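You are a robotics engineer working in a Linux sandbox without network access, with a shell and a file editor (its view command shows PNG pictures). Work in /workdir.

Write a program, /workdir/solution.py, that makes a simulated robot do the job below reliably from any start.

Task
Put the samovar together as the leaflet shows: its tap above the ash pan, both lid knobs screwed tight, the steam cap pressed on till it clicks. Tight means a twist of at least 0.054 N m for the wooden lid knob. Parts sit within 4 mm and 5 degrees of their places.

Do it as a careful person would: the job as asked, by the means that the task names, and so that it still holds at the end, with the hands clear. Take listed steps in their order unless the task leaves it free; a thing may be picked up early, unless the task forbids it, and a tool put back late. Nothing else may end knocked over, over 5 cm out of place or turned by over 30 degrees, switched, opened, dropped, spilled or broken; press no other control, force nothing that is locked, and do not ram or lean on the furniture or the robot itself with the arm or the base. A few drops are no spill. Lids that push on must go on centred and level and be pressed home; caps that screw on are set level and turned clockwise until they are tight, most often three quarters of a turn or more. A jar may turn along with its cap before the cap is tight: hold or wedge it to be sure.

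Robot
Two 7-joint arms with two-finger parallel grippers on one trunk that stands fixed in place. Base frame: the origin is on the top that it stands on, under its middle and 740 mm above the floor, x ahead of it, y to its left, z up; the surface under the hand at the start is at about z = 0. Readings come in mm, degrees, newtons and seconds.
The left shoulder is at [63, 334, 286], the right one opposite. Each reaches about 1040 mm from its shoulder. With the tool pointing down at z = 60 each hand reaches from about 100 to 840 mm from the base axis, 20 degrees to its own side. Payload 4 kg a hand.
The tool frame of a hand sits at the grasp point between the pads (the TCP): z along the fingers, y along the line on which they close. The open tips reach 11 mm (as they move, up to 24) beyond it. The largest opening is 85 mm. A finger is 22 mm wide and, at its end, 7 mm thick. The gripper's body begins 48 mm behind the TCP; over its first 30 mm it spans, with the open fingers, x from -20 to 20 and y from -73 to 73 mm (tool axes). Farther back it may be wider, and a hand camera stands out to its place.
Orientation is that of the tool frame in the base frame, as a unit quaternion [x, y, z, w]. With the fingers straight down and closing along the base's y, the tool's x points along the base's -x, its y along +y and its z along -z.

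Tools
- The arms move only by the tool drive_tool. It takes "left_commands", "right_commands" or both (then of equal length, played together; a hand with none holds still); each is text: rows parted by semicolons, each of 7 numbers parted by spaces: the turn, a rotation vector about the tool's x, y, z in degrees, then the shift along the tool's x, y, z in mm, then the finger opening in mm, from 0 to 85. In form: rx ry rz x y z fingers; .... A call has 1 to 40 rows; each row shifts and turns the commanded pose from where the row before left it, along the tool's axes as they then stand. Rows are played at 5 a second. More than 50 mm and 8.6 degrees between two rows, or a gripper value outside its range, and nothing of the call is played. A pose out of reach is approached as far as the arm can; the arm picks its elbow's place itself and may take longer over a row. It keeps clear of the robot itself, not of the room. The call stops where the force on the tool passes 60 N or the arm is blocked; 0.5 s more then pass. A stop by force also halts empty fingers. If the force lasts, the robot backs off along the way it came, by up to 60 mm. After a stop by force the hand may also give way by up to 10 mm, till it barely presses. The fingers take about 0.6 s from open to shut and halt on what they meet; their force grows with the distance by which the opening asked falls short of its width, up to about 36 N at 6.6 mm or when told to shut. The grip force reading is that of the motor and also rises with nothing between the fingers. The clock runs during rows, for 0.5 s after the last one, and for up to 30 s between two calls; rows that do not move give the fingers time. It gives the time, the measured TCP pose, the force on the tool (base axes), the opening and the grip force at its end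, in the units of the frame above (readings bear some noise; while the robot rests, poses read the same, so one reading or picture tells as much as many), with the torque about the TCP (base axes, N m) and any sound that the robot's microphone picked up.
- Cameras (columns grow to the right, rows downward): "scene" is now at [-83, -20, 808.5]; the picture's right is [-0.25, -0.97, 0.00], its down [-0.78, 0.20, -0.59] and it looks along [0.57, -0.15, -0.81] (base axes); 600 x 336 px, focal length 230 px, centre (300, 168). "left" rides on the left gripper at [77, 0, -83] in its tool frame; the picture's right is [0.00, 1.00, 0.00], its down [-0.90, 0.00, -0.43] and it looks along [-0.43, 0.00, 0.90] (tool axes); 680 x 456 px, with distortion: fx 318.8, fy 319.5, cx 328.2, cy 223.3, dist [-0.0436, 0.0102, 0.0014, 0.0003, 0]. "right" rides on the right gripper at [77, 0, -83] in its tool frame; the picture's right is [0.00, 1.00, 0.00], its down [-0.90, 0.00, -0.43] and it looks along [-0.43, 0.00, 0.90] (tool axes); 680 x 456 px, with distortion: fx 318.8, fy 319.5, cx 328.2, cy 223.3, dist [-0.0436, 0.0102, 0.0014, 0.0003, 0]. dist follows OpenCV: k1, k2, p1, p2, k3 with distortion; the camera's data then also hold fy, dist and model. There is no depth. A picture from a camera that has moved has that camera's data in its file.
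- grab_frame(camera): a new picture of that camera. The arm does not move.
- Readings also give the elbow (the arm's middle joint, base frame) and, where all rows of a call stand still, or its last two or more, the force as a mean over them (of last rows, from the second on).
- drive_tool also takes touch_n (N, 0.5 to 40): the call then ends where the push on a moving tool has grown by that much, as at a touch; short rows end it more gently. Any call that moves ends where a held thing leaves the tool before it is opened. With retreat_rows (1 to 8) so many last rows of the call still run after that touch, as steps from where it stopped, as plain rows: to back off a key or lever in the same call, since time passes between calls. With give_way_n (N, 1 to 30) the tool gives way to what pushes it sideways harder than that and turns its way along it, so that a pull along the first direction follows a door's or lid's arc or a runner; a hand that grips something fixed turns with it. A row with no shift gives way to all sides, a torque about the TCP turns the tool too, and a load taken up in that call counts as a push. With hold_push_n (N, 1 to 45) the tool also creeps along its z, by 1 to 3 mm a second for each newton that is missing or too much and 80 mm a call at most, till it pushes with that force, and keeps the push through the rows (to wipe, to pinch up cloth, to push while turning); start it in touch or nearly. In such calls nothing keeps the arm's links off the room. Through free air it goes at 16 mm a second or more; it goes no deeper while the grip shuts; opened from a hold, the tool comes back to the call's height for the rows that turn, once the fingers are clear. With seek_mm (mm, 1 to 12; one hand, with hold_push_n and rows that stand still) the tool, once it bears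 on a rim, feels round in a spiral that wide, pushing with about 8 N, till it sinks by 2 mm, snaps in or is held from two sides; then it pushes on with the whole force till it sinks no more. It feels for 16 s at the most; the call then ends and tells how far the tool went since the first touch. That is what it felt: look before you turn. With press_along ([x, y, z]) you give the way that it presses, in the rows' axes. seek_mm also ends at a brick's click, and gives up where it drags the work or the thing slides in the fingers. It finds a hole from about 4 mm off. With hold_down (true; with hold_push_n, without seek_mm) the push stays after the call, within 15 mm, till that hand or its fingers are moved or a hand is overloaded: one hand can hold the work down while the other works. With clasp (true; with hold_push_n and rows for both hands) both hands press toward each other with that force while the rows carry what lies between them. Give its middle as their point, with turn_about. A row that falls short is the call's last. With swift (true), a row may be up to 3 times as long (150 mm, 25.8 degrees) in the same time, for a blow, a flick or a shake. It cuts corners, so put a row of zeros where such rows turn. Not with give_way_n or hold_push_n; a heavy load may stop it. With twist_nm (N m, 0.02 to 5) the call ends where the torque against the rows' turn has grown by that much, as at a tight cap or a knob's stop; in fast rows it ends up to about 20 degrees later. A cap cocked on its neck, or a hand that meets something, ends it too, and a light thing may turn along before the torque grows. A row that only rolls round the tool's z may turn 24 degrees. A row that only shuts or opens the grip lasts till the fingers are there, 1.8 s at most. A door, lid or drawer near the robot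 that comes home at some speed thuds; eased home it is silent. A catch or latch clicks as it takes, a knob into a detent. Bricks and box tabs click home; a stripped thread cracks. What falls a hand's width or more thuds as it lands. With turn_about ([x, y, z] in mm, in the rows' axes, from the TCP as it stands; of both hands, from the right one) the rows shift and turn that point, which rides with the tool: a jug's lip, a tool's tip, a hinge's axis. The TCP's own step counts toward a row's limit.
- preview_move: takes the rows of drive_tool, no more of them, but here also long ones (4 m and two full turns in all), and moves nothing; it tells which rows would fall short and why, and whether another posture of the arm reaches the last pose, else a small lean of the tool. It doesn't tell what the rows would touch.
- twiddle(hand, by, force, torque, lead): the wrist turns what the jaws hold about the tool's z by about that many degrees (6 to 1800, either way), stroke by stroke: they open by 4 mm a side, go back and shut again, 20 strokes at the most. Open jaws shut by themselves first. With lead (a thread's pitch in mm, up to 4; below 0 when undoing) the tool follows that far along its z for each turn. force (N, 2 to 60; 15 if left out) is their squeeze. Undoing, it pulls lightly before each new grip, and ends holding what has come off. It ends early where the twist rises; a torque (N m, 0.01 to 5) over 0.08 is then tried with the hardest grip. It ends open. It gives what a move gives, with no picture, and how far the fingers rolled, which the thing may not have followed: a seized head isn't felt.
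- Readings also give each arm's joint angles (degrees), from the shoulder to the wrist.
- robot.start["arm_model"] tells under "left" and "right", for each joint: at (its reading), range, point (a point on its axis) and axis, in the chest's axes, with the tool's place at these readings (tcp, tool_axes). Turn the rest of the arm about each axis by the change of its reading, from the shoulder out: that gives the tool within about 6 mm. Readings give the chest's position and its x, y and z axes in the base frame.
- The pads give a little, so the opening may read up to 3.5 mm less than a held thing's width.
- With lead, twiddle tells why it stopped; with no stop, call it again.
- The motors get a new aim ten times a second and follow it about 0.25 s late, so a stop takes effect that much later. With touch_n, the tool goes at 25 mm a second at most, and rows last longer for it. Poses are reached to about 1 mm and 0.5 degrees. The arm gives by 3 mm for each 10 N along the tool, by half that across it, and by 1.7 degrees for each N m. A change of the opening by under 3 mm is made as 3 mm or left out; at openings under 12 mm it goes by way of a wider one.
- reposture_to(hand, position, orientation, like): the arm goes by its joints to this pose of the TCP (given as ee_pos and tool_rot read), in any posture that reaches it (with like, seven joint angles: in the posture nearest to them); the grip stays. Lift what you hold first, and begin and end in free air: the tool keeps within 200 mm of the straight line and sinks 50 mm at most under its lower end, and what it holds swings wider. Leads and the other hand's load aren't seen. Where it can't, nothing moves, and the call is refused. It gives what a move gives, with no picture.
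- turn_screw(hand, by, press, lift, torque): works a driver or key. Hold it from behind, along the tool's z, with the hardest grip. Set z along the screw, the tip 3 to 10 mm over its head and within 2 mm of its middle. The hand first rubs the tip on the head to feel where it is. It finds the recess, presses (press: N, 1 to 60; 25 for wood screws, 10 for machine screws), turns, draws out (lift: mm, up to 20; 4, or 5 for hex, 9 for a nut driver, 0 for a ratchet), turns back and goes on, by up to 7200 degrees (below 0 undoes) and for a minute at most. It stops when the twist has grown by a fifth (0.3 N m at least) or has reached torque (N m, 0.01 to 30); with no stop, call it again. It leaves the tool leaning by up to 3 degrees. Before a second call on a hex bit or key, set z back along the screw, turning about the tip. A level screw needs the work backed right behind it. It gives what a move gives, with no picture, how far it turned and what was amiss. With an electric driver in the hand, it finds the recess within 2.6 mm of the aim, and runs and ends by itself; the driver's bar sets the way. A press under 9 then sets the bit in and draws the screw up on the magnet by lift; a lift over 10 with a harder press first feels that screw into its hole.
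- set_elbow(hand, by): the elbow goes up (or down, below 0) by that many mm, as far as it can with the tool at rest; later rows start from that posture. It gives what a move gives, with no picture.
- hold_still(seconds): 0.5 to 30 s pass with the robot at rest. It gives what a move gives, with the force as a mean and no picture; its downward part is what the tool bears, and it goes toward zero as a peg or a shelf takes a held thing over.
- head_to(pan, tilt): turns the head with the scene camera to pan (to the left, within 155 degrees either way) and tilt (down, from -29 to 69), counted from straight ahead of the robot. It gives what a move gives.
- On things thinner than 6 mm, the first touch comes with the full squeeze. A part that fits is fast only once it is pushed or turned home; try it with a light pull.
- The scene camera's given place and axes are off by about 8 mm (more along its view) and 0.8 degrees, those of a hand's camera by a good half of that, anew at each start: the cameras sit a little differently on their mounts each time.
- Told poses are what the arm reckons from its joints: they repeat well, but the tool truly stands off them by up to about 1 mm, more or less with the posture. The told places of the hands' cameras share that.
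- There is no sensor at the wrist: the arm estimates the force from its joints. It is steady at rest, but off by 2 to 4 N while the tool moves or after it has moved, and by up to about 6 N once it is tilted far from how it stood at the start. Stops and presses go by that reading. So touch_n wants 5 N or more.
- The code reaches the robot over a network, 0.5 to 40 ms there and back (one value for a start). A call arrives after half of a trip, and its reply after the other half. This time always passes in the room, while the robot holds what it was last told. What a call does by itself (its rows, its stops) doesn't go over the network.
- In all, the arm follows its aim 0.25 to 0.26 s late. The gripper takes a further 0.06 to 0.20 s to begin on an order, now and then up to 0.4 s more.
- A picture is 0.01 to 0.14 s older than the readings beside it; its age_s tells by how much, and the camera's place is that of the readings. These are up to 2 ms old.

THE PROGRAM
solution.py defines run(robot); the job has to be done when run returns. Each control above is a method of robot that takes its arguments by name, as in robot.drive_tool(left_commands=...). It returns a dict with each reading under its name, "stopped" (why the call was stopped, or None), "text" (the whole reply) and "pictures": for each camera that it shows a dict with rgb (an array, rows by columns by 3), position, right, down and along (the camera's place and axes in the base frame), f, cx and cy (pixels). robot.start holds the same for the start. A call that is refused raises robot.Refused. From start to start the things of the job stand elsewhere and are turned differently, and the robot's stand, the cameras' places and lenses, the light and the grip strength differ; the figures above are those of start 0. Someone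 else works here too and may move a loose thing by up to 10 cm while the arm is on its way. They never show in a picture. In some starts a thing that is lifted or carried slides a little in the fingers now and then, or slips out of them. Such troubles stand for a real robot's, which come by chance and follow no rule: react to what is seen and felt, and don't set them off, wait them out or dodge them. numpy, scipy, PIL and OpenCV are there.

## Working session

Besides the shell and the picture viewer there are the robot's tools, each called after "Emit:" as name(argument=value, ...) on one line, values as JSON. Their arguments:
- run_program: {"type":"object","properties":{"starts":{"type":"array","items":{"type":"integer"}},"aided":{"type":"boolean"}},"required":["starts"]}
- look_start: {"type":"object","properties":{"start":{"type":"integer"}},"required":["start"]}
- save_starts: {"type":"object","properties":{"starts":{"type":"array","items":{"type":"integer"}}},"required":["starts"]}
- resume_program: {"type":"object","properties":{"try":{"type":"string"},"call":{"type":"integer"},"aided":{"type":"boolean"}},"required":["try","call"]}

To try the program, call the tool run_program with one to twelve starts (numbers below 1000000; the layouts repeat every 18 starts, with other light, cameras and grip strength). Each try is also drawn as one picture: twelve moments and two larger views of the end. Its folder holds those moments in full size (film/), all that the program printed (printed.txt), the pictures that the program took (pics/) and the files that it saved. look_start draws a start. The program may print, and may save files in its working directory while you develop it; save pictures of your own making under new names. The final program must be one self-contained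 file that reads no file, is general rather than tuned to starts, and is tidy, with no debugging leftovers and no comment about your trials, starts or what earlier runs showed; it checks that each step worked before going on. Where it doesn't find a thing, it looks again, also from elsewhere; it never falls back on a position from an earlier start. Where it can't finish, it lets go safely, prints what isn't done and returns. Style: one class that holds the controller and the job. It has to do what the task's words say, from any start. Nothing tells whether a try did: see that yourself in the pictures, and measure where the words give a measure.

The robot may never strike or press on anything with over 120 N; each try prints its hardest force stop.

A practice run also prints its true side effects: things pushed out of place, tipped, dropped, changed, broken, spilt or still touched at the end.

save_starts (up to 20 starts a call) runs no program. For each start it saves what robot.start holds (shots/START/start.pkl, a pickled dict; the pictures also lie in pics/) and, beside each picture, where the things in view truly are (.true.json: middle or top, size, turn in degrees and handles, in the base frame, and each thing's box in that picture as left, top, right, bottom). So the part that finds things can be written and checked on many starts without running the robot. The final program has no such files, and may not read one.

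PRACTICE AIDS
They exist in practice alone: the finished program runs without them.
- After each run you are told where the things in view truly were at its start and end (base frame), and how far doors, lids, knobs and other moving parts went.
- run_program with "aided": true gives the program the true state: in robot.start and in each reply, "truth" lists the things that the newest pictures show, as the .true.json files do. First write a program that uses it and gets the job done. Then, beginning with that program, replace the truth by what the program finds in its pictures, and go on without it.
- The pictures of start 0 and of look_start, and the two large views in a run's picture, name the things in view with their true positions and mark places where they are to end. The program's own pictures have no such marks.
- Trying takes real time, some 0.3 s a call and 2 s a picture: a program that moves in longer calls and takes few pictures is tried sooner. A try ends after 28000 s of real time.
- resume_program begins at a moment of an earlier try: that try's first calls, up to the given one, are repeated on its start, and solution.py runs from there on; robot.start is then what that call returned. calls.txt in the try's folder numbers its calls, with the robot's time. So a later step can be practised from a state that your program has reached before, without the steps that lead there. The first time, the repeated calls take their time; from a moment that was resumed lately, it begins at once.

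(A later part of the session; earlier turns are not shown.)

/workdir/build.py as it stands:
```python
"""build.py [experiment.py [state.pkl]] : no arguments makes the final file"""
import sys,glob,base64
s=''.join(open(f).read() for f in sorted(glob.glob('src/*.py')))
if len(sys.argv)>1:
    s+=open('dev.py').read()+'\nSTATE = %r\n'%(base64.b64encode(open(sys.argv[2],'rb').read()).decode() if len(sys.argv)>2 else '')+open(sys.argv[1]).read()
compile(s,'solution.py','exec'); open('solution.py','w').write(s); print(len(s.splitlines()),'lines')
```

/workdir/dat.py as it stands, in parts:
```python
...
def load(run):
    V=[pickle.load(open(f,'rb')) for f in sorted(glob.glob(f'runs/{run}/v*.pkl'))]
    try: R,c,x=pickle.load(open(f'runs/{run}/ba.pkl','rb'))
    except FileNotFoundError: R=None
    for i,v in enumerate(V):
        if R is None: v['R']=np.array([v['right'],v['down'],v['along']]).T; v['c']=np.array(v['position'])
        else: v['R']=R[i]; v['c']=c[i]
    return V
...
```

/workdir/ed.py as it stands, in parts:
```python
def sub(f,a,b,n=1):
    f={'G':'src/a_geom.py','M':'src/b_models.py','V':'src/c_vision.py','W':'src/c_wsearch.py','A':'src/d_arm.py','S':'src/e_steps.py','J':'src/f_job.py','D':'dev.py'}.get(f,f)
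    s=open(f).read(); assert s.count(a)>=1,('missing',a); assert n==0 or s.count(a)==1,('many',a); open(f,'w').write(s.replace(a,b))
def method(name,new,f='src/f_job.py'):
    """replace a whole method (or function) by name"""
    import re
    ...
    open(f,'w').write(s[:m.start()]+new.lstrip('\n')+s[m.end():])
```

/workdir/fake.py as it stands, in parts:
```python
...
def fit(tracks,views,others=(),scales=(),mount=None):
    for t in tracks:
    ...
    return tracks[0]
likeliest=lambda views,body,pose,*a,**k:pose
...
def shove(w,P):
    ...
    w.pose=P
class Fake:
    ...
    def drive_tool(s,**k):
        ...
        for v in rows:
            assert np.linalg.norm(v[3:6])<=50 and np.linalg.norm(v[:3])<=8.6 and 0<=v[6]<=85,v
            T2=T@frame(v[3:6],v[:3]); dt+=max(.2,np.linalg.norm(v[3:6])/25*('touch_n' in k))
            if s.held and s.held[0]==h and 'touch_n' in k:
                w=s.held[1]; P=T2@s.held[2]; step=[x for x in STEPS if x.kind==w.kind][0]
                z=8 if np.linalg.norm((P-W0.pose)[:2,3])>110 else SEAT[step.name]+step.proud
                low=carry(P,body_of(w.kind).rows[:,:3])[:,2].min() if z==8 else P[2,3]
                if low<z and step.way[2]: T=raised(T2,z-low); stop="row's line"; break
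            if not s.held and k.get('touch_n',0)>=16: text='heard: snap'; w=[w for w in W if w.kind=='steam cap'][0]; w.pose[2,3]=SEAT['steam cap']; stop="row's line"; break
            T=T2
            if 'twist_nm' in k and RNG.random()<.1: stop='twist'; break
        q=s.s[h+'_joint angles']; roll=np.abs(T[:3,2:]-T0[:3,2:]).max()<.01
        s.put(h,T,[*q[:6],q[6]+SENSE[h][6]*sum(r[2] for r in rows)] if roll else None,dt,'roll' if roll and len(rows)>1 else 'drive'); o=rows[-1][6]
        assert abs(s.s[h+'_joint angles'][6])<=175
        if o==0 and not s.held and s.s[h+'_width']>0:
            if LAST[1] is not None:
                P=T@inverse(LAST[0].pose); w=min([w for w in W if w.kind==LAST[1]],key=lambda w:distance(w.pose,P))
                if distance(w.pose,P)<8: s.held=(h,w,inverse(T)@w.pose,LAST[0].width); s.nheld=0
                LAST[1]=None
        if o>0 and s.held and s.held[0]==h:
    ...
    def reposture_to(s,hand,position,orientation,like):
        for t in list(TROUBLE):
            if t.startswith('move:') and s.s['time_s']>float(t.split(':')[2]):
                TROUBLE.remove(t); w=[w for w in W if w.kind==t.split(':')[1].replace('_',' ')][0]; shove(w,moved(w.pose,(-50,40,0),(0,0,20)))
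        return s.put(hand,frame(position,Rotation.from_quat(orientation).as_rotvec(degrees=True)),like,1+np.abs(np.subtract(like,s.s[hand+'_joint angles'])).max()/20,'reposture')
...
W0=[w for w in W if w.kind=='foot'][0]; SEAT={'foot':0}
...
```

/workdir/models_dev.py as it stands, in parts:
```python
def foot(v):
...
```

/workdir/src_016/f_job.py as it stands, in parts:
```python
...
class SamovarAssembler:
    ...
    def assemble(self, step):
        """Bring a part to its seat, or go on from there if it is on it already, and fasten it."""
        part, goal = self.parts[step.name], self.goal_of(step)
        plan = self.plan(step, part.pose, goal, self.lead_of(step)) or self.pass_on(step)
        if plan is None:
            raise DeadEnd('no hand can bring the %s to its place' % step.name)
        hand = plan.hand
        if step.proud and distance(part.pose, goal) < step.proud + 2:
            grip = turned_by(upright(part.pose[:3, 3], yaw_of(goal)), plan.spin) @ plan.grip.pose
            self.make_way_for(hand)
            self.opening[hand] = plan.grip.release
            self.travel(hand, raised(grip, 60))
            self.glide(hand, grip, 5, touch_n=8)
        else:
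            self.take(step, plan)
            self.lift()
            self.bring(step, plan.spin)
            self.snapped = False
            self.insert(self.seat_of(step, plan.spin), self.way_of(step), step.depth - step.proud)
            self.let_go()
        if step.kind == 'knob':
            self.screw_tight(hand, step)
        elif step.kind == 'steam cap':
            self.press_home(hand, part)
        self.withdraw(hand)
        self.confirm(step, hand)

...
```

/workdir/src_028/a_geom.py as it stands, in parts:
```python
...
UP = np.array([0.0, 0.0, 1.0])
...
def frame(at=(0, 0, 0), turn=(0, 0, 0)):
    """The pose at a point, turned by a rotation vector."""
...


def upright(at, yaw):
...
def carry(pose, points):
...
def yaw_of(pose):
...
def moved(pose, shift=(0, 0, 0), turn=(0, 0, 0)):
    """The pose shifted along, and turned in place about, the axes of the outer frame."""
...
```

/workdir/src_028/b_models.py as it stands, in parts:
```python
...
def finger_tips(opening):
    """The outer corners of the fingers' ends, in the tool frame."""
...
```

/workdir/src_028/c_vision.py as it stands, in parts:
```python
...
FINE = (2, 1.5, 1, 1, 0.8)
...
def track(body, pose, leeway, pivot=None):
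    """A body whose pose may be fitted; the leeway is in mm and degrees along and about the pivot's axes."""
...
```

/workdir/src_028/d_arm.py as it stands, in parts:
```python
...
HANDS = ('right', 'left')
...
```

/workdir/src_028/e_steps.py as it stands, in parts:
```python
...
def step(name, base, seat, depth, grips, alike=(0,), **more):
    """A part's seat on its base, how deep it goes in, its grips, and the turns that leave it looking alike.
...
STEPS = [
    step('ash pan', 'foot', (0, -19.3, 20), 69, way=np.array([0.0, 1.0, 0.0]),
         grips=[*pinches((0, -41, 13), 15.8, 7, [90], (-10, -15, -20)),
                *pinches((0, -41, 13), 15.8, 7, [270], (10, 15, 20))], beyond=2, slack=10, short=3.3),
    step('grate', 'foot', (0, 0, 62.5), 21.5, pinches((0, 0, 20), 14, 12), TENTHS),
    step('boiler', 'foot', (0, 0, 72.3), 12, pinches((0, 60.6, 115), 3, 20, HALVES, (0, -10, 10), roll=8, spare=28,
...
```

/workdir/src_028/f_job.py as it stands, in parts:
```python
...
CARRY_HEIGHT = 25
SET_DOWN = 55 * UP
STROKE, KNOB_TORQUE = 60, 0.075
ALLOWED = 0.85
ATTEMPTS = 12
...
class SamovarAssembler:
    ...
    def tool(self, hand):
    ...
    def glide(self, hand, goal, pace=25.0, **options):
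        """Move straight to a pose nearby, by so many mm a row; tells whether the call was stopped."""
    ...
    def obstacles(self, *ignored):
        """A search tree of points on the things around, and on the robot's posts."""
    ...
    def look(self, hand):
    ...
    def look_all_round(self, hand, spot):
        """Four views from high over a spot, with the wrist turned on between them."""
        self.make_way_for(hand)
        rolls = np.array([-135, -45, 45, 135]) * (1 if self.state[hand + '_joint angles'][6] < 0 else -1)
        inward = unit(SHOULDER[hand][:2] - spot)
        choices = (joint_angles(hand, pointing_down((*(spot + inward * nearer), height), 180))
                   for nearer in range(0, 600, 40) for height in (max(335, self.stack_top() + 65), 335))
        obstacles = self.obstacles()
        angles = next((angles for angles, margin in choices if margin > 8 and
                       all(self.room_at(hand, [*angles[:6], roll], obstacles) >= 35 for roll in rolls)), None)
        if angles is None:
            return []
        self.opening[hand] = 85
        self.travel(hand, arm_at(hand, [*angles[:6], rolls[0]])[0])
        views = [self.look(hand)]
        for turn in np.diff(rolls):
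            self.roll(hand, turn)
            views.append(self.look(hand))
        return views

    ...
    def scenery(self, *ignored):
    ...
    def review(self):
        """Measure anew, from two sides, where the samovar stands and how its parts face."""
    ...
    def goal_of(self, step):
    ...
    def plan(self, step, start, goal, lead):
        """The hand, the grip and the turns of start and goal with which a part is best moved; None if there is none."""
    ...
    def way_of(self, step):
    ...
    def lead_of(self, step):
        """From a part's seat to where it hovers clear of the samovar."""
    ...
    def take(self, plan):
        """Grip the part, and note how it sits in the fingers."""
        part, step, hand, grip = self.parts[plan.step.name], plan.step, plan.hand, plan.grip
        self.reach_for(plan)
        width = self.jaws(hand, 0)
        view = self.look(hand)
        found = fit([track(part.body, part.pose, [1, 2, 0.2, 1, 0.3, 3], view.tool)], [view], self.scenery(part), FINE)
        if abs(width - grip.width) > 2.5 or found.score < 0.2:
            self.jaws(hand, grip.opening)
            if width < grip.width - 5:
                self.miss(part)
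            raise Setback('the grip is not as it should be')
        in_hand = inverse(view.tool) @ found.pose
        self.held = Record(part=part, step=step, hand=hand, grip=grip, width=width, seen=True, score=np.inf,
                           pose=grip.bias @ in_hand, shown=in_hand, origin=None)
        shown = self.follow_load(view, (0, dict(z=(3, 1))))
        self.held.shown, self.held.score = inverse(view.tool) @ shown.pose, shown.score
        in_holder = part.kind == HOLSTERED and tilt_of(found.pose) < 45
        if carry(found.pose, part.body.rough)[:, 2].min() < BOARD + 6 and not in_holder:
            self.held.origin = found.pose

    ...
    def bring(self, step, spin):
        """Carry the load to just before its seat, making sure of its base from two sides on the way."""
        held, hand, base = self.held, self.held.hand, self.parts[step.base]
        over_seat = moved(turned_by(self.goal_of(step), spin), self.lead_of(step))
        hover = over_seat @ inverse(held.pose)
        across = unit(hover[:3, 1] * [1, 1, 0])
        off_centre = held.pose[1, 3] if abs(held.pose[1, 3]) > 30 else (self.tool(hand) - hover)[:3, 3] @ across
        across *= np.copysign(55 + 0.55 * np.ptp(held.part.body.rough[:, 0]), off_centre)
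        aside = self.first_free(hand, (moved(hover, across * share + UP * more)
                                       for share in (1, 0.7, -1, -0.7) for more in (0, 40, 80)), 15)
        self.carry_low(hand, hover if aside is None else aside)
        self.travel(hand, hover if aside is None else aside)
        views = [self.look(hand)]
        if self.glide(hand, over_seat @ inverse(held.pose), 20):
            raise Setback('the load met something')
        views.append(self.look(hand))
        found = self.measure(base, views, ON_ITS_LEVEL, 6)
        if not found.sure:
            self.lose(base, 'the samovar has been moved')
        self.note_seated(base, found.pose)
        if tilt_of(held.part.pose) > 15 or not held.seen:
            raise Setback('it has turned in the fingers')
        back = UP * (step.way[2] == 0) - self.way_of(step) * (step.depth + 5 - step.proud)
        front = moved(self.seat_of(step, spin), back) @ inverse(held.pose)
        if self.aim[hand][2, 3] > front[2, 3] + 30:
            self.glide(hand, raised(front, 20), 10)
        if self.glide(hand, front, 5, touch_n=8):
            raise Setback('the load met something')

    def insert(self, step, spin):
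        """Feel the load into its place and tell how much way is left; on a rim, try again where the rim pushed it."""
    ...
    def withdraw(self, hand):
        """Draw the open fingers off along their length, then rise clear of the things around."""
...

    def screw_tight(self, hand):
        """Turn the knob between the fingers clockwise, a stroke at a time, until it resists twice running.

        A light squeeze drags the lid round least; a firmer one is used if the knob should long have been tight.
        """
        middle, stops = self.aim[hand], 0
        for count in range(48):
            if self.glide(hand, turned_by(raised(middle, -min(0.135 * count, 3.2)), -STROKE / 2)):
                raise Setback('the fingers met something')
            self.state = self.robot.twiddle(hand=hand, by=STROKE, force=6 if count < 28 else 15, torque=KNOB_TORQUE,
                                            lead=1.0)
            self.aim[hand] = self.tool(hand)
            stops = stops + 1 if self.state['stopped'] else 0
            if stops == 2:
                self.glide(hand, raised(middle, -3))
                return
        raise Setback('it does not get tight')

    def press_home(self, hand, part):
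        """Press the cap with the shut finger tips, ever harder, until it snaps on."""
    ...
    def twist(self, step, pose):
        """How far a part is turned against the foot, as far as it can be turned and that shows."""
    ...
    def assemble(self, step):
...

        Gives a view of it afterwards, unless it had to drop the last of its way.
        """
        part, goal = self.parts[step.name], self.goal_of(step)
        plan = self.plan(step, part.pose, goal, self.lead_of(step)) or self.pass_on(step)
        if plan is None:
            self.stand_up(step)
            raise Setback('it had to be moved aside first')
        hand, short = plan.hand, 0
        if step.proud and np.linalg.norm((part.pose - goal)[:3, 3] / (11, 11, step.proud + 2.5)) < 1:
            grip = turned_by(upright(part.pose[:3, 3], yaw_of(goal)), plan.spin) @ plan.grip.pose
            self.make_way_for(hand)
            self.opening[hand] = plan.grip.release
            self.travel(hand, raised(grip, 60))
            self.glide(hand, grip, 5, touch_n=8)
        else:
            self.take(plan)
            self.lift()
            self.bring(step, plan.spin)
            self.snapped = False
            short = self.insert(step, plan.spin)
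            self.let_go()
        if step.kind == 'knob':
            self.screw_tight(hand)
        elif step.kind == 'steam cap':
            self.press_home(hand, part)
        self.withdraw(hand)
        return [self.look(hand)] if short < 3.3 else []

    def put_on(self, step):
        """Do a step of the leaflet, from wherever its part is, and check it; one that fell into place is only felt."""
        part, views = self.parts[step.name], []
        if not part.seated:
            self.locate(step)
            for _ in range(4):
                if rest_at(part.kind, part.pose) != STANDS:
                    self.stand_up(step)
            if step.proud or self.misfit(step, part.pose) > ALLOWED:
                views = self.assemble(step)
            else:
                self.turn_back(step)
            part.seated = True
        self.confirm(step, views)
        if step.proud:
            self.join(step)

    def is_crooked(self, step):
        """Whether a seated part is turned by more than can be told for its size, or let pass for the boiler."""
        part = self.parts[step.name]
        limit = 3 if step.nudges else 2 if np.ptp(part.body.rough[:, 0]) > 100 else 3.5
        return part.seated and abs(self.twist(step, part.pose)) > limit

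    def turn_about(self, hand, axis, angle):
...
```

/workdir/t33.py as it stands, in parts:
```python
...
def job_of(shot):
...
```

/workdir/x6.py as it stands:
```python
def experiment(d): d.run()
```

```bash
cd /workdir && cat > /tmp/e15.py <<'EOF'
from ed import *
# ash pan in two stages
sub('S',"beyond=2, slack=10, short=3.3),","beyond=-24, slack=10, short=39),")
sub('J','''    def screw_tight(self, hand):''','''    def slide_home(self, hand, step):
        """Push the ash pan the rest of its way with the open fingers: lying loose, it cannot wedge."""
        way, front = self.way_of(step), carry(self.goal_of(step), PAN_FRONT)
        left = ((front - carry(self.tool(hand), finger_tips(self.opening[hand]))) @ way).min()
        self.glide(hand, moved(self.aim[hand], way * (left + 2)), 2, touch_n=10)
        self.glide(hand, moved(self.aim[hand], way * -3))

    def screw_tight(self, hand):''')
sub('J',"SET_DOWN = 55 * UP\n","SET_DOWN = 55 * UP\nPAN_FRONT = (0, -25.4, 13)\n")
sub('J',"        hand, short = plan.hand, 0\n","        hand = plan.hand\n")
sub('J',"            short = self.insert(step, plan.spin)\n","            self.insert(step, plan.spin)\n")
sub('J','''            self.press_home(hand, part)
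        self.withdraw(hand)
        return [self.look(hand)] if short < 3.3 else []
''','''            self.press_home(hand, part)
        elif step.kind == 'ash pan':
            self.slide_home(hand, step)
        self.withdraw(hand)
        return [] if dropped else [self.look(hand)]
''')
sub('J',"        hand = plan.hand\n","        hand, dropped = plan.hand, False\n")
sub('J',"            self.insert(step, plan.spin)\n","            dropped = self.insert(step, plan.spin) * -step.way[2] > 3.3\n")
# the load need only show in one of the two views
sub('J','''        views = [self.look(hand)]
        if self.glide(hand, over_seat''','''        views, seen = [self.look(hand)], held.seen
        if self.glide(hand, over_seat''')
sub('J',"> 15 or not held.seen:","> 15 or not (seen or held.seen):")
# rolling on the pads
sub('J','''        view = self.look(hand)
        found = fit([track(part.body, part.pose, [1, 2, 0.2, 1, 0.3, 3], view.tool)], [view], self.scenery(part), FINE)
''','''        view, pose = self.look(hand), part.pose
        if part.marks and np.linalg.norm(grip.pose[:2, 3]) < 20:
            pose = likeliest([view], part.marks, pose, dict(yaw=(10, 1)), self.scenery(), pose)
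        found = fit([track(part.body, pose, [1, 2, 0.2, 1, 0.3, 3], view.tool)], [view], self.scenery(part), FINE)
''')
method('is_crooked','''
    def is_crooked(self, step):
        """Whether a seated part is turned by more than can be told for its size."""
        part = self.parts[step.name]
        return part.seated and abs(self.twist(step, part.pose)) > {'tap plug': 2.7, 'grate': 3.5}.get(step.kind, 2)
''')
sub('J','''        for _ in range(4):
            self.review()''','''        for _ in range(5):
            self.review()''')
sub('fake.py',"shove(w,moved(w.pose,(-50,40,0),(0,0,20)))","M=eval(os.environ.get('MOVE','-50,40,20')); shove(w,moved(w.pose,(*M[:2],0),(0,0,M[2])))")
sub('fake.py',"        if not s.held and k.get","        if not s.held and k.get",0) if False else None
sub('fake.py',"        q=s.s[h+'_joint angles']; roll=","        if not s.held and k.get('touch_n')==10: w=[w for w in W if w.kind=='ash pan'][0]; w.pose=W0.pose@frame(STEPS[0].seat)\n        q=s.s[h+'_joint angles']; roll=")
EOF
PYTHONPATH=. python /tmp/e15.py; python build.py x6.py; python fake.py 0 quiet | tail -2; python - <<'EOF'
import pickle,json,glob
for f in glob.glob('shots/0/pics/*.true.json'):
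    for t in json.load(open(f))['things']:
        if 'foot' in t['name'] or 'board' in t['name'] or 'leaf' in t['name']: print(t['name'],t['centre'],t['size'],t['yaw'])
EOF
cat > t38.py <<'EOF'
"""which steps have no plan when the foot has been moved"""
from t33 import *
for run in sys.argv[1:]:
  shots=pickle.load(open(f'runs/{run}/shots.pkl','rb')); s0=[s for s in shots if s['poses']['foot'] is not None and s['held']=='ash pan'][0]; print(run,s0['poses']['foot'][:2,3],yaw_of(s0['poses']['foot']))
  for dx,dy in ((0,0),(50,0),(100,0),(70,70),(70,-70),(0,100),(0,-100),(-70,70),(-70,-70),(-100,0)):
    j=job_of(s0); j.foot.pose=moved(j.foot.pose,(dx,dy,0)); j.state={**{h+'_ee_pos':[300,0,300] for h in HANDS},**{h+'_tool_rot':[0,1,0,0] for h in HANDS},**{h+'_joint angles':[0]*7 for h in HANDS}}; bad=[]
    gap=j.obstacles(j.foot).query(carry(j.foot.pose,j.foot.body.skin))[0].min()
    for st in STEPS:
        p=j.parts[st.name]; g=j.goal_of(st)
        if j.plan(st,p.pose,g,j.lead_of(st)) is None: bad.append(st.name+('*' if all(j.plan(st,upright((*xy,8),yaw_of(p.pose)),g,j.lead_of(st)) is None for xy in ((450,-450),(400,100))) else ''))
        p.pose=g; p.seated=True
    print('  ',dx,dy,'gap %.0f'%gap,bad,flush=True)
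EOF
python t38.py 028_start209 028_start203
```

```text
2142 lines
The samovar is assembled.
0 sim 869 {'drive': 363, 'roll': 79, 'reposture': 190, 'twiddle': 238} cpu 14
samovar foot [506.0, -165.0, 42.0] [124.0, 124.0, 84.0] 58.0
boiler board [501.0, -454.0, 11.0] [320.0, 320.0, 22.0] 89.0
samovar leaflet [206.0, 71.0, 133.0] [420.0, 193.0, 265.0] 93.0
samovar foot [506.0, -165.0, 42.0] [124.0, 124.0, 84.0] 58.0
boiler board [501.0, -454.0, 11.0] [320.0, 320.0, 22.0] 89.0
samovar leaflet [206.0, 71.0, 133.0] [420.0, 193.0, 265.0] 93.0
samovar foot [506.0, -165.0, 42.0] [124.0, 124.0, 84.0] 58.0
boiler board [501.0, -454.0, 11.0] [320.0, 320.0, 22.0] 89.0
samovar leaflet [206.0, 71.0, 133.0] [420.0, 193.0, 265.0] 93.0
028_start209 [ 516.1 -186.6] 86.42224599474307
   0 0 gap 72 []
   50 0 gap 70 []
   100 0 gap 70 ['ash pan*']
   70 70 gap 14 ['ash pan*', 'left knob', 'crown']
   70 -70 gap 1 ['ash pan*']
   0 100 gap 0 ['crown']
   0 -100 gap 0 []
   -70 70 gap 9 ['lid']
   -70 -70 gap 48 []
   -100 0 gap 81 []
028_start203 [377.27  83.98] 55.90446357109738
   0 0 gap 74 []
   50 0 gap 41 []
   100 0 gap 18 ['left knob', 'crown']
   70 70 gap 0 ['lid']
   70 -70 gap 75 []
   0 100 gap 0 ['lid']
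   0 -100 gap 11 []
   -70 70 gap 57 []
   -70 -70 gap 2 []
   -100 0 gap 54 []
```

```bash
cd /workdir && wc -l src/*.py
```

```text
   227 src/a_geom.py
   176 src/b_models.py
   202 src/c_vision.py
   165 src/c_wsearch.py
    99 src/d_arm.py
   109 src/e_steps.py
  1043 src/f_job.py
  2021 total
```

```bash
cd /workdir && sed -n 1,420p src/f_job.py
```

```text
# ---------------------------------------------------------------- the controller and the job

LARGEST_FIRST = ('boiler', 'lid', 'crown', 'foot', 'teapot', 'teapot lid', 'strainer', 'grate', 'flue pipe', 'ash pan',
                 'knob', 'steam cap', 'tap plug')
LANDMARKS = LARGEST_FIRST[:5]
CONVINCING = {**dict.fromkeys(LARGEST_FIRST, 0.44), 'lid': 0.5, 'ash pan': 0.52, 'teapot lid': 0.57, 'knob': 0.57,
              'steam cap': 0.56, 'tap plug': 0.38}
FASTENED = ('steam cap', 'knob')
HOLSTERED = 'tap plug'
ANGULAR = {'foot': 3, 'tap plug': 6}
STATIONS = [('left', (500, 120)), ('right', (450, -450)), ('right', (540, -170)), ('right', (500, 80)),
            ('right', (220, -140)), ('left', (540, 330)), ('left', (280, 200)), ('right', (250, -560)),
            ('left', (350, 560))]
PECKS = [np.zeros(2)] + [radius * np.array([np.cos(angle), np.sin(angle)]) for radius, count in ((1.1, 5), (2.2, 7))
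                         for angle in np.arange(count) * 4 * np.pi / count]
SLANTS = [tilt * upright((0, 0, 0), yaw)[:3, 0] for tilt, count in ((0, 1), (5, 8), (10, 8), (20, 12), (32, 18), (45, 24))
          for yaw in np.arange(count) * 360 / count]
CARRY_HEIGHT = 25
SET_DOWN = 55 * UP
PAN_FRONT = (0, -25.4, 13)
STROKE, KNOB_TORQUE = 60, 0.075
ALLOWED = 0.85
ATTEMPTS = 12


class Setback(Exception):
    """Something went wrong that another attempt may mend."""


class DeadEnd(Exception):
    """The job cannot be finished."""


class SamovarAssembler:
    def __init__(self, robot):
        self.robot, self.state = robot, robot.start
        self.opening = dict.fromkeys(HANDS, 85.0)
        self.aim = {hand: self.tool(hand) for hand in HANDS}
        self.mounts = {hand: Record(change=np.zeros(6), known=False) for hand in HANDS}
        self.parts = {name: Record(name=name, kind=kind, body=body_of(kind), marks=marks_of(kind), pose=None, home=None,
                                   lost=True, seated=name == 'foot', joined=False, level=0.0, decoys=[], tried=[])
                      for name, kind in [('foot', 'foot')] + [(step.name, step.kind) for step in STEPS]}
        for step in STEPS:
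            self.parts[step.name].level = self.parts[step.base].level + step.seat[2]
        self.foot = self.parts['foot']
        self.undone = [step.name for step in STEPS]
        self.leaflet = np.zeros((0, 3))
        self.overview = []
        self.held = None
        self.started = self.front_known = self.snapped = False

    # ------------------------------------------------------------ moving

    def tool(self, hand):
        pose = frame(self.state[hand + '_ee_pos'])
        pose[:3, :3] = Rotation.from_quat(self.state[hand + '_tool_rot']).as_matrix()
        return pose

    def drive(self, hand, steps, **options):
        """Play steps, each a pose relative to the one before; tells whether the call was stopped."""
        rows = [' '.join('%.3f' % v for v in [*turn_of(s), *s[:3, 3], self.opening[hand]]) for s in steps]
        self.state = self.robot.drive_tool(**{hand + '_commands': ';'.join(rows)}, **options)
        aims = list(accumulate([self.aim[hand], *steps], np.matmul))
        tool, stopped = self.tool(hand), self.state['stopped']
        if stopped and "row's line" in stopped:
            line = unit((aims[-1] - aims[0])[:3, 3])
            nearest = min(aims, key=partial(distance, tool))
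            self.aim[hand] = moved(nearest, line * ((tool - nearest)[:3, 3] @ line))
        else:
            self.aim[hand] = tool if stopped or distance(aims[-1], tool) > 3 else aims[-1]
        for sound in re.findall(r'\b(snap|click|pop)\b', ' '.join(re.findall(r'heard:(.*)', self.state['text']))):
            self.snapped = sound != 'pop'
        return stopped

    def glide(self, hand, goal, pace=25.0, **options):
        """Move straight to a pose nearby, by so many mm a row; tells whether the call was stopped."""
        change = inverse(self.aim[hand]) @ goal
        shift, turn = change[:3, 3], turn_of(change)
        count = int(np.clip(np.ceil(max(np.linalg.norm(shift) / pace, np.linalg.norm(turn) / 8.4) - 0.01), 0, 39))
        poses = [frame(shift * share, turn * share) for share in np.linspace(0, 1, count + 1)]
        return self.drive(hand, [inverse(a) @ b for a, b in zip(poses, poses[1:])] + [np.eye(4)], **options)

    def jaws(self, hand, opening):
        self.opening[hand] = opening
        self.drive(hand, [np.eye(4)])
        return self.state[hand + '_width']

    def roll(self, hand, angle):
        """Turn the last joint by an angle."""
        count = min(int(abs(angle) // 8.4) + 1, 39)
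        if self.drive(hand, [frame(turn=UP * angle * SENSE[hand][6] / count)] * count + [np.eye(4)]):
            raise Setback('the wrist was stopped')

    def known(self, *ignored):
        """The separate parts whose places are known, but for the one in hand."""
        return [part for part in self.parts.values() if not part.lost and not part.joined
                and not any(part is other for other in (*ignored, self.held and self.held.part))]

    def obstacles(self, *ignored):
        """A search tree of points on the things around, and on the robot's posts."""
        things = [carry(part.pose, part.body.skin) for part in self.known(*ignored)]
        return cKDTree(np.vstack([self.leaflet, POSTS, *things]), balanced_tree=False)

    def hand_points(self, hand, pose):
        """Points on the hand and on its load."""
        points = hand_body(round(self.state[hand + '_width'])).rough
        if self.held and self.held.hand == hand:
            points = np.vstack([points, carry(self.held.pose, self.held.part.body.rough)])
        return carry(pose, points)

    def room_at(self, hand, angles, obstacles):
        """How much room the arm, its hand and their load have at these angles, up to 40 mm."""
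        pose, links = arm_at(hand, angles)
        points = self.hand_points(hand, pose)
        return min(40, points[:, 2].min() - 8, obstacles.query(points, distance_upper_bound=40)[0].min(),
                   obstacles.query(links[4:], distance_upper_bound=105)[0].min() - 65)

    def first_free(self, hand, poses, room):
        """The first of the poses that is within reach and leaves that much room, or None."""
        obstacles = self.obstacles()
        for pose in poses:
            angles, margin = joint_angles(hand, pose)
            if margin > 4 and self.room_at(hand, angles, obstacles) >= room:
                return pose
        return None

    def way_to(self, hand, goal, rises=(9, 9), least=8):
        """Postures that lead to a pose, by way of as few higher ones as the things around allow; None if none do."""
        here, (there, margin) = np.array(self.state[hand + '_joint angles']), joint_angles(hand, goal)
        if margin < 1:
            return None
        obstacles = self.obstacles()
        ample = min(28, 0.7 * self.room_at(hand, here, obstacles), 0.7 * self.room_at(hand, there, obstacles))
        ups, downs = higher_postures(hand, here), higher_postures(hand, there)

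        @lru_cache(maxsize=None)
        def is_clear(a, b, needed):
            return all(self.room_at(hand, angles, obstacles) >= needed for angles in postures_between(a, b))

        ways = [[*ups[:up + 1:max(up * direct, 1)], *between, *downs[down::-max(down * direct, 1)]]
                for up, down in sorted(product(*map(range, rises)), key=sum) for direct in (1, 0)
                for between in wrist_first_or_last(ups[up], downs[down])]
        return next((way for needed in (ample, min(ample, least)) for way in ways
                     if all(is_clear(a, b, needed) for a, b in zip(way, way[1:]))), None)

    def follow(self, hand, way, goal):
        for before, angles in zip(way, way[1:]):
            if before[:6] == angles[:6]:
                self.roll(hand, angles[6] - before[6])
            else:
                self.reposture(hand, goal if angles is way[-1] else arm_at(hand, angles)[0], angles)
            self.feel_load()

    def travel(self, hand, goal):
        way = self.way_to(hand, goal)
        if way is None:
            raise Setback('there is no clear way')
        self.follow(hand, way, goal)
        self.glide(hand, goal)

    def carry_low(self, hand, goal):
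        """Take the load towards a high goal for as far as it can go just over the table, where it can't fall far."""
        back = (self.aim[hand] - goal)[:3, 3]
        for rises, share in product((0, 1), (0, 0.12, 0.24, 0.36, 0.48, 0.6, 0.72)):
            stop = moved(goal, back * [share, share, 1] + 60 * rises * UP)
            useful = np.linalg.norm(back[:2]) * (1 - share) > 50 and stop[2, 3] < goal[2, 3] - 30
            if useful and self.first_free(hand, [raised(stop, 20)], 40) is not None:
                way = self.way_to(hand, stop, (rises + 1, 1), 15)
                if way:
                    return self.follow(hand, way, stop)

    def reposture(self, hand, pose, angles, halvings=2):
        """Go to a posture by the joints; in halves, where the whole swing is refused."""
        try:
            self.state = self.robot.reposture_to(hand=hand, position=pose[:3, 3].tolist(), like=list(angles),
                                                 orientation=Rotation.from_matrix(pose[:3, :3]).as_quat().tolist())
        except self.robot.Refused:
            if not halvings:
                raise
            halfway = (np.add(self.state[hand + '_joint angles'], angles) / 2).tolist()
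            self.reposture(hand, arm_at(hand, halfway)[0], halfway, halvings - 1)
            return self.reposture(hand, pose, angles, halvings - 1)
        self.aim[hand] = self.tool(hand) if self.state['stopped'] else pose
        if self.state['stopped']:
            self.feel_load()
            raise Setback('the arm was stopped')

    def park(self, hand):
        goal = pointing_down((300, 540 * np.sign(SHOULDER[hand][1]), 380), 180)
        if distance(self.tool(hand), goal) > 20:
            self.travel(hand, goal)

    def rise_to(self, height):
        for hand in HANDS:
            poses = [arm_at(hand, angles)[0] for angles in higher_postures(hand, self.state[hand + '_joint angles'])]
            if poses[0][2, 3] < height - 5:
                self.glide(hand, next((pose for pose in poses if pose[2, 3] > height - 5), poses[-1]))

    def make_way_for(self, hand):
        self.park(HANDS[hand == HANDS[0]])

    # ------------------------------------------------------------ seeing

    def look(self, hand):
        change, tool = self.mounts[hand].change, self.tool(hand)
        picture = {**self.robot.grab_frame(camera=hand)['pictures'][hand], 'position': carry(tool, CAMERA)}
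        view = make_view(picture, frame(change[:3], change[3:]))
        view.hand, view.tool = hand, tool
        view.screens = [(hand_body(round(self.state[hand + '_width'])), tool)]
        view.free = free_pixels(view)
        if self.held and self.held.hand == hand:
            self.see_load(view)
            view.screens.append((self.held.part.body, self.held.part.pose))
        return view

    def look_all_round(self, hand, spot):
        """Four views from high over a spot, with the wrist turned on between them."""
        self.make_way_for(hand)
        rolls = np.array([-135, -45, 45, 135]) * (1 if self.state[hand + '_joint angles'][6] < 0 else -1)
        inward = unit(SHOULDER[hand][:2] - spot)
        choices = (joint_angles(hand, pointing_down((*(spot + inward * nearer), height), 180))
                   for nearer in range(0, 600, 40) for height in (max(335, self.stack_top() + 65), 335))
        obstacles = self.obstacles()
        angles = next((angles for angles, margin in choices if margin > 8 and
                       all(self.room_at(hand, [*angles[:6], roll], obstacles) >= 35 for roll in rolls)), None)
        if angles is None:
            return []
        self.opening[hand] = 85
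        self.travel(hand, arm_at(hand, [*angles[:6], rolls[0]])[0])
        views = [self.look(hand)]
        for turn in np.diff(rolls):
            self.roll(hand, turn)
            views.append(self.look(hand))
        return views

    def look_at(self, hand, point, away, sides, lean):
        """Slanting views of a point, from at least so far away and from about these bearings."""
        views = []
        for side in sides:
            choices = product((0, 20, -20, 40, -40), (0, 40, 95), (lean, lean + 10, lean - 15))
            pose = self.first_free(hand, (looking_at(point, away + more, side + 180 + turn, slant)
                                          for turn, more, slant in choices), 30)
            if pose is not None:
                self.travel(hand, pose)
                views.append(self.look(hand))
        return views

    def look_from(self, hand, part, sides, lean):
        """Slanting views of a part from close by."""
        top = carry(part.pose, part.body.rough)[:, 2].max()
        point = np.r_[part.pose[:2, 3], max(top - 25, (top + part.pose[2, 3]) / 2)]
        return self.look_at(hand, point, 175 + 0.4 * np.ptp(part.body.rough[:, 0]), sides, lean)

    def scenery(self, *ignored):
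        return [(part.body, part.pose) for part in self.known(*ignored)]

    def measure(self, part, views, leeway, reach):
        """Fit a part's pose to the views, within a reach of where it is thought to be and however it may be turned."""
        others, spans = self.scenery(part), dict(x=(reach, 1.5), y=(reach, 1.5))
        pose = likeliest(views, part.body, part.pose, spans, others)
        if part.marks:
            pose = likeliest(views, part.marks, pose, dict(yaw=(40, 1)), [*others, (part.body, pose)], pose)
        found = fit([track(part.body, pose, leeway)], views, others, FINE)
        if part.kind in ANGULAR:
            pose = likeliest(views, part.body, part.pose, dict(spans, yaw=(42, ANGULAR[part.kind])), others)
            spun = fit([track(part.body, pose, leeway)], views, others, FINE)
            found = spun if spun.score > found.score + 0.1 * part.seated else found
        found.sure = found.score > (0.6 if part.seated and part.kind in FASTENED else 0.8) * CONVINCING[part.kind]
        return found

    def place(self, part, pose):
        """Note a part's new pose, and move what sits on it along."""
        for step in STEPS:
            rider = self.parts[step.name]
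            if step.base == part.name and rider.seated:
                self.place(rider, pose @ inverse(part.pose) @ rider.pose)
        part.pose = pose

    def note_seated(self, part, pose):
        self.place(part, upright((*pose[:2, 3], part.level), yaw_of(pose)))

    def calibrate(self, hand, views):
        """Find how the camera sits on the hand, from views of the larger parts from several sides."""
        mount, views = self.mounts[hand], [view for view in views if view.hand == hand]
        parts = [part for part in self.known() if part.kind in LANDMARKS]
        if not views:
            return
        things = ([(part.body, part.pose) for part in parts]
                  or [(body_of(kind), rough_place(views, kind)) for kind in ('lid', 'crown')])
        tracks = [track(body, pose, STANDING * (0.4 if parts else 1.5)) for body, pose in things]
        fit(tracks, views, scales=(() if mount.known else (18, 8, 4)) + FINE, mount=mount)
        mount.known = max(thing.score for thing in tracks) > 0.5
        if not mount.known:
            mount.change = np.zeros(6)
            for view in views:
                view.pose = view.told

    def search(self, parts, views):
        """Look for these parts all over the table; once the work has begun, they may lie anywhere and anyhow."""
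        for part in parts:
            part.lost = True
        views = [view for view in views if self.mounts[view.hand].known]
        if not views:
            return
        area = area_under(views)
        level = lru_cache(maxsize=None)(partial(level_edges, views, area))
        for part in sorted(parts, key=lambda part: LARGEST_FIRST.index(part.kind)):
            others, fits = self.scenery(), []
            taken = cKDTree(np.vstack([carry(pose, body.skin)[:, :2] for body, pose in others] + [(9e3, 9e3)]))
            overlap = 0.7 if self.started and part.kind in FASTENED else 0.2
            floors = [part.level] if part.seated else [BOARD, 0] if self.started else [BOARD]
            for rest, floor in product(rests_of(part.kind) if self.started and not part.seated else [STANDS], floors):
                points = carry(resting(part.kind, rest), part.body.rough)
                clear = (spot for spot, match in peaks(*outline_map(level, part.kind, floor, rest), area, floor, 25)
                         if match > 0.1 and np.mean(taken.query(carry(spot, points)[:, :2])[0] < 3) < overlap
                         and misses_at(part, spot) < 2)
                for spot in islice(clear, 6 if self.started else 4):
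                    near = [view for view in views if np.linalg.norm((view.pose - spot)[:2, 3]) < 330]
                    fits.append(settle(near, part.kind, rest, spot, others))
                if floor == floors[-1] and any(map(is_plain, fits)):
                    break
            best = max(fits, key=lambda found: found.score * min(found.seen, 50), default=None)
            if best and best.score > CONVINCING[part.kind] and best.seen > 40:
                part.pose, part.lost = best.pose, False

    def examine(self, part):
        """Look at a part that was found again from close by, to tell just how it rests."""
        spot = middle_of(part)
        hand, others, fits = self.nearest_hand(spot), self.scenery(part), []
        side = bearing(spot, SHOULDER[hand])
        self.make_way_for(hand)
        views = self.look_from(hand, part, (side - 65, side + 65), -15)
        for rest, floor in product(rests_of(part.kind), (BOARD, 0)):
            lying = resting(part.kind, rest)
            for yaw in range(0, 360, 30) if rest.tilt % 180 or part.kind in ('ash pan', 'tap plug') else [0]:
                base, spans = upright((*spot, floor), yaw), dict(x=(6, 2), y=(6, 2), yaw=(15, 7.5))
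                base = likeliest(views, part.body, base @ lying, spans, others, base) @ inverse(lying)
                fits.append(settle(views, part.kind, rest, base, others))
            if floor == 0 and any(map(is_plain, fits)):
                break
        level = max(fits, key=lambda found: found.score)
        askew = fit([track(part.body, level.pose, ASKEW, frame(carry(level.pose, part.body.rough.mean(0))))],
                    views, others, (3, 3, 2, 2, 1.5, 1.5, 1, 1, 0.8))
        best = askew if askew.score > 1.08 * level.score else level
        if best.score > 0.8 * CONVINCING[part.kind]:
            part.pose = best.pose
        elif views:
            part.decoys.append(spot)
            part.lost = True
        return best

    def tour(self, stations):
        """Look from one station after another, and tell after each what has been seen so far."""
        self.overview = []
        for hand, spot in stations:
            self.overview += self.look_all_round(hand, np.array(spot))
            yield self.overview

    def survey(self):
        """Find the parts, how the cameras sit on the hands, and where the leaflet stands."""
        self.rise_to(335)
        for views in islice(self.tour(STATIONS), 3, None):
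            for kinds in (LANDMARKS, LARGEST_FIRST):
                for hand in HANDS:
                    self.calibrate(hand, views)
                self.search([part for part in self.parts.values() if part.kind in kinds], views)
            if not len(self.leaflet):
                self.leaflet = leaflet_face([view for view in views if self.mounts[view.hand].known])
            if not any(part.lost for part in self.parts.values()):
                break
        if not any(mount.known for mount in self.mounts.values()):
            raise DeadEnd('the kit cannot be found')
        for part in self.known(self.foot):
            part.home = None if part.kind == HOLSTERED else part.pose
        self.started = True

    def find_again(self, part):
        """Search for a part that is not where it was, from over that place first."""
        stations = [*STATIONS[1:], STATIONS[0]]
        if part.pose is not None:
            spot = part.pose[:2, 3]
            hand = self.nearest_hand(spot)
            stations[:0] = [(hand, spot + nearer * unit(SHOULDER[hand][:2] - spot)) for nearer in (0, 130)]
        for views in self.tour(stations):
            for _ in range(3):
                self.search([part], views[-16:])
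                if part.lost:
                    break
                if not part.seated:
                    self.examine(part)
                if not part.lost:
                    return
        raise DeadEnd('the %s cannot be found' % part.name)

    def find_samovar_again(self):
        """Find the samovar after it was moved, by the topmost of its larger parts."""
        stack = [part for part in self.parts.values() if part.seated]
        anchor = [part for part in stack if part.kind in LANDMARKS][-1]
        before = anchor.pose
        self.rise_to(self.stack_top() + 65)
        for part in stack:
            part.lost = True
        self.find_again(anchor)
        for part in stack:
            part.lost = False
        self.front_known = len(stack) > 1
        if self.front_known:
            shift, anchor.pose = (anchor.pose - before)[:3, 3], before
            self.place(self.foot, moved(self.foot.pose, shift))
            self.review()

    def review(self):
        """Measure anew, from two sides, where the samovar stands and how its parts face."""
        boiler, spot = self.parts['boiler'], self.foot.pose[:2, 3]
        hand, front = self.nearest_hand(spot), yaw_of(self.foot.pose) - 90
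        self.make_way_for(hand)
        views = self.look_at(hand, np.r_[spot, 120 if boiler.seated else 50], 280, (front - 55, front + 55), -18)
        found = self.measure(boiler, views, LOOSELY_SEATED, 30) if boiler.seated else None
```

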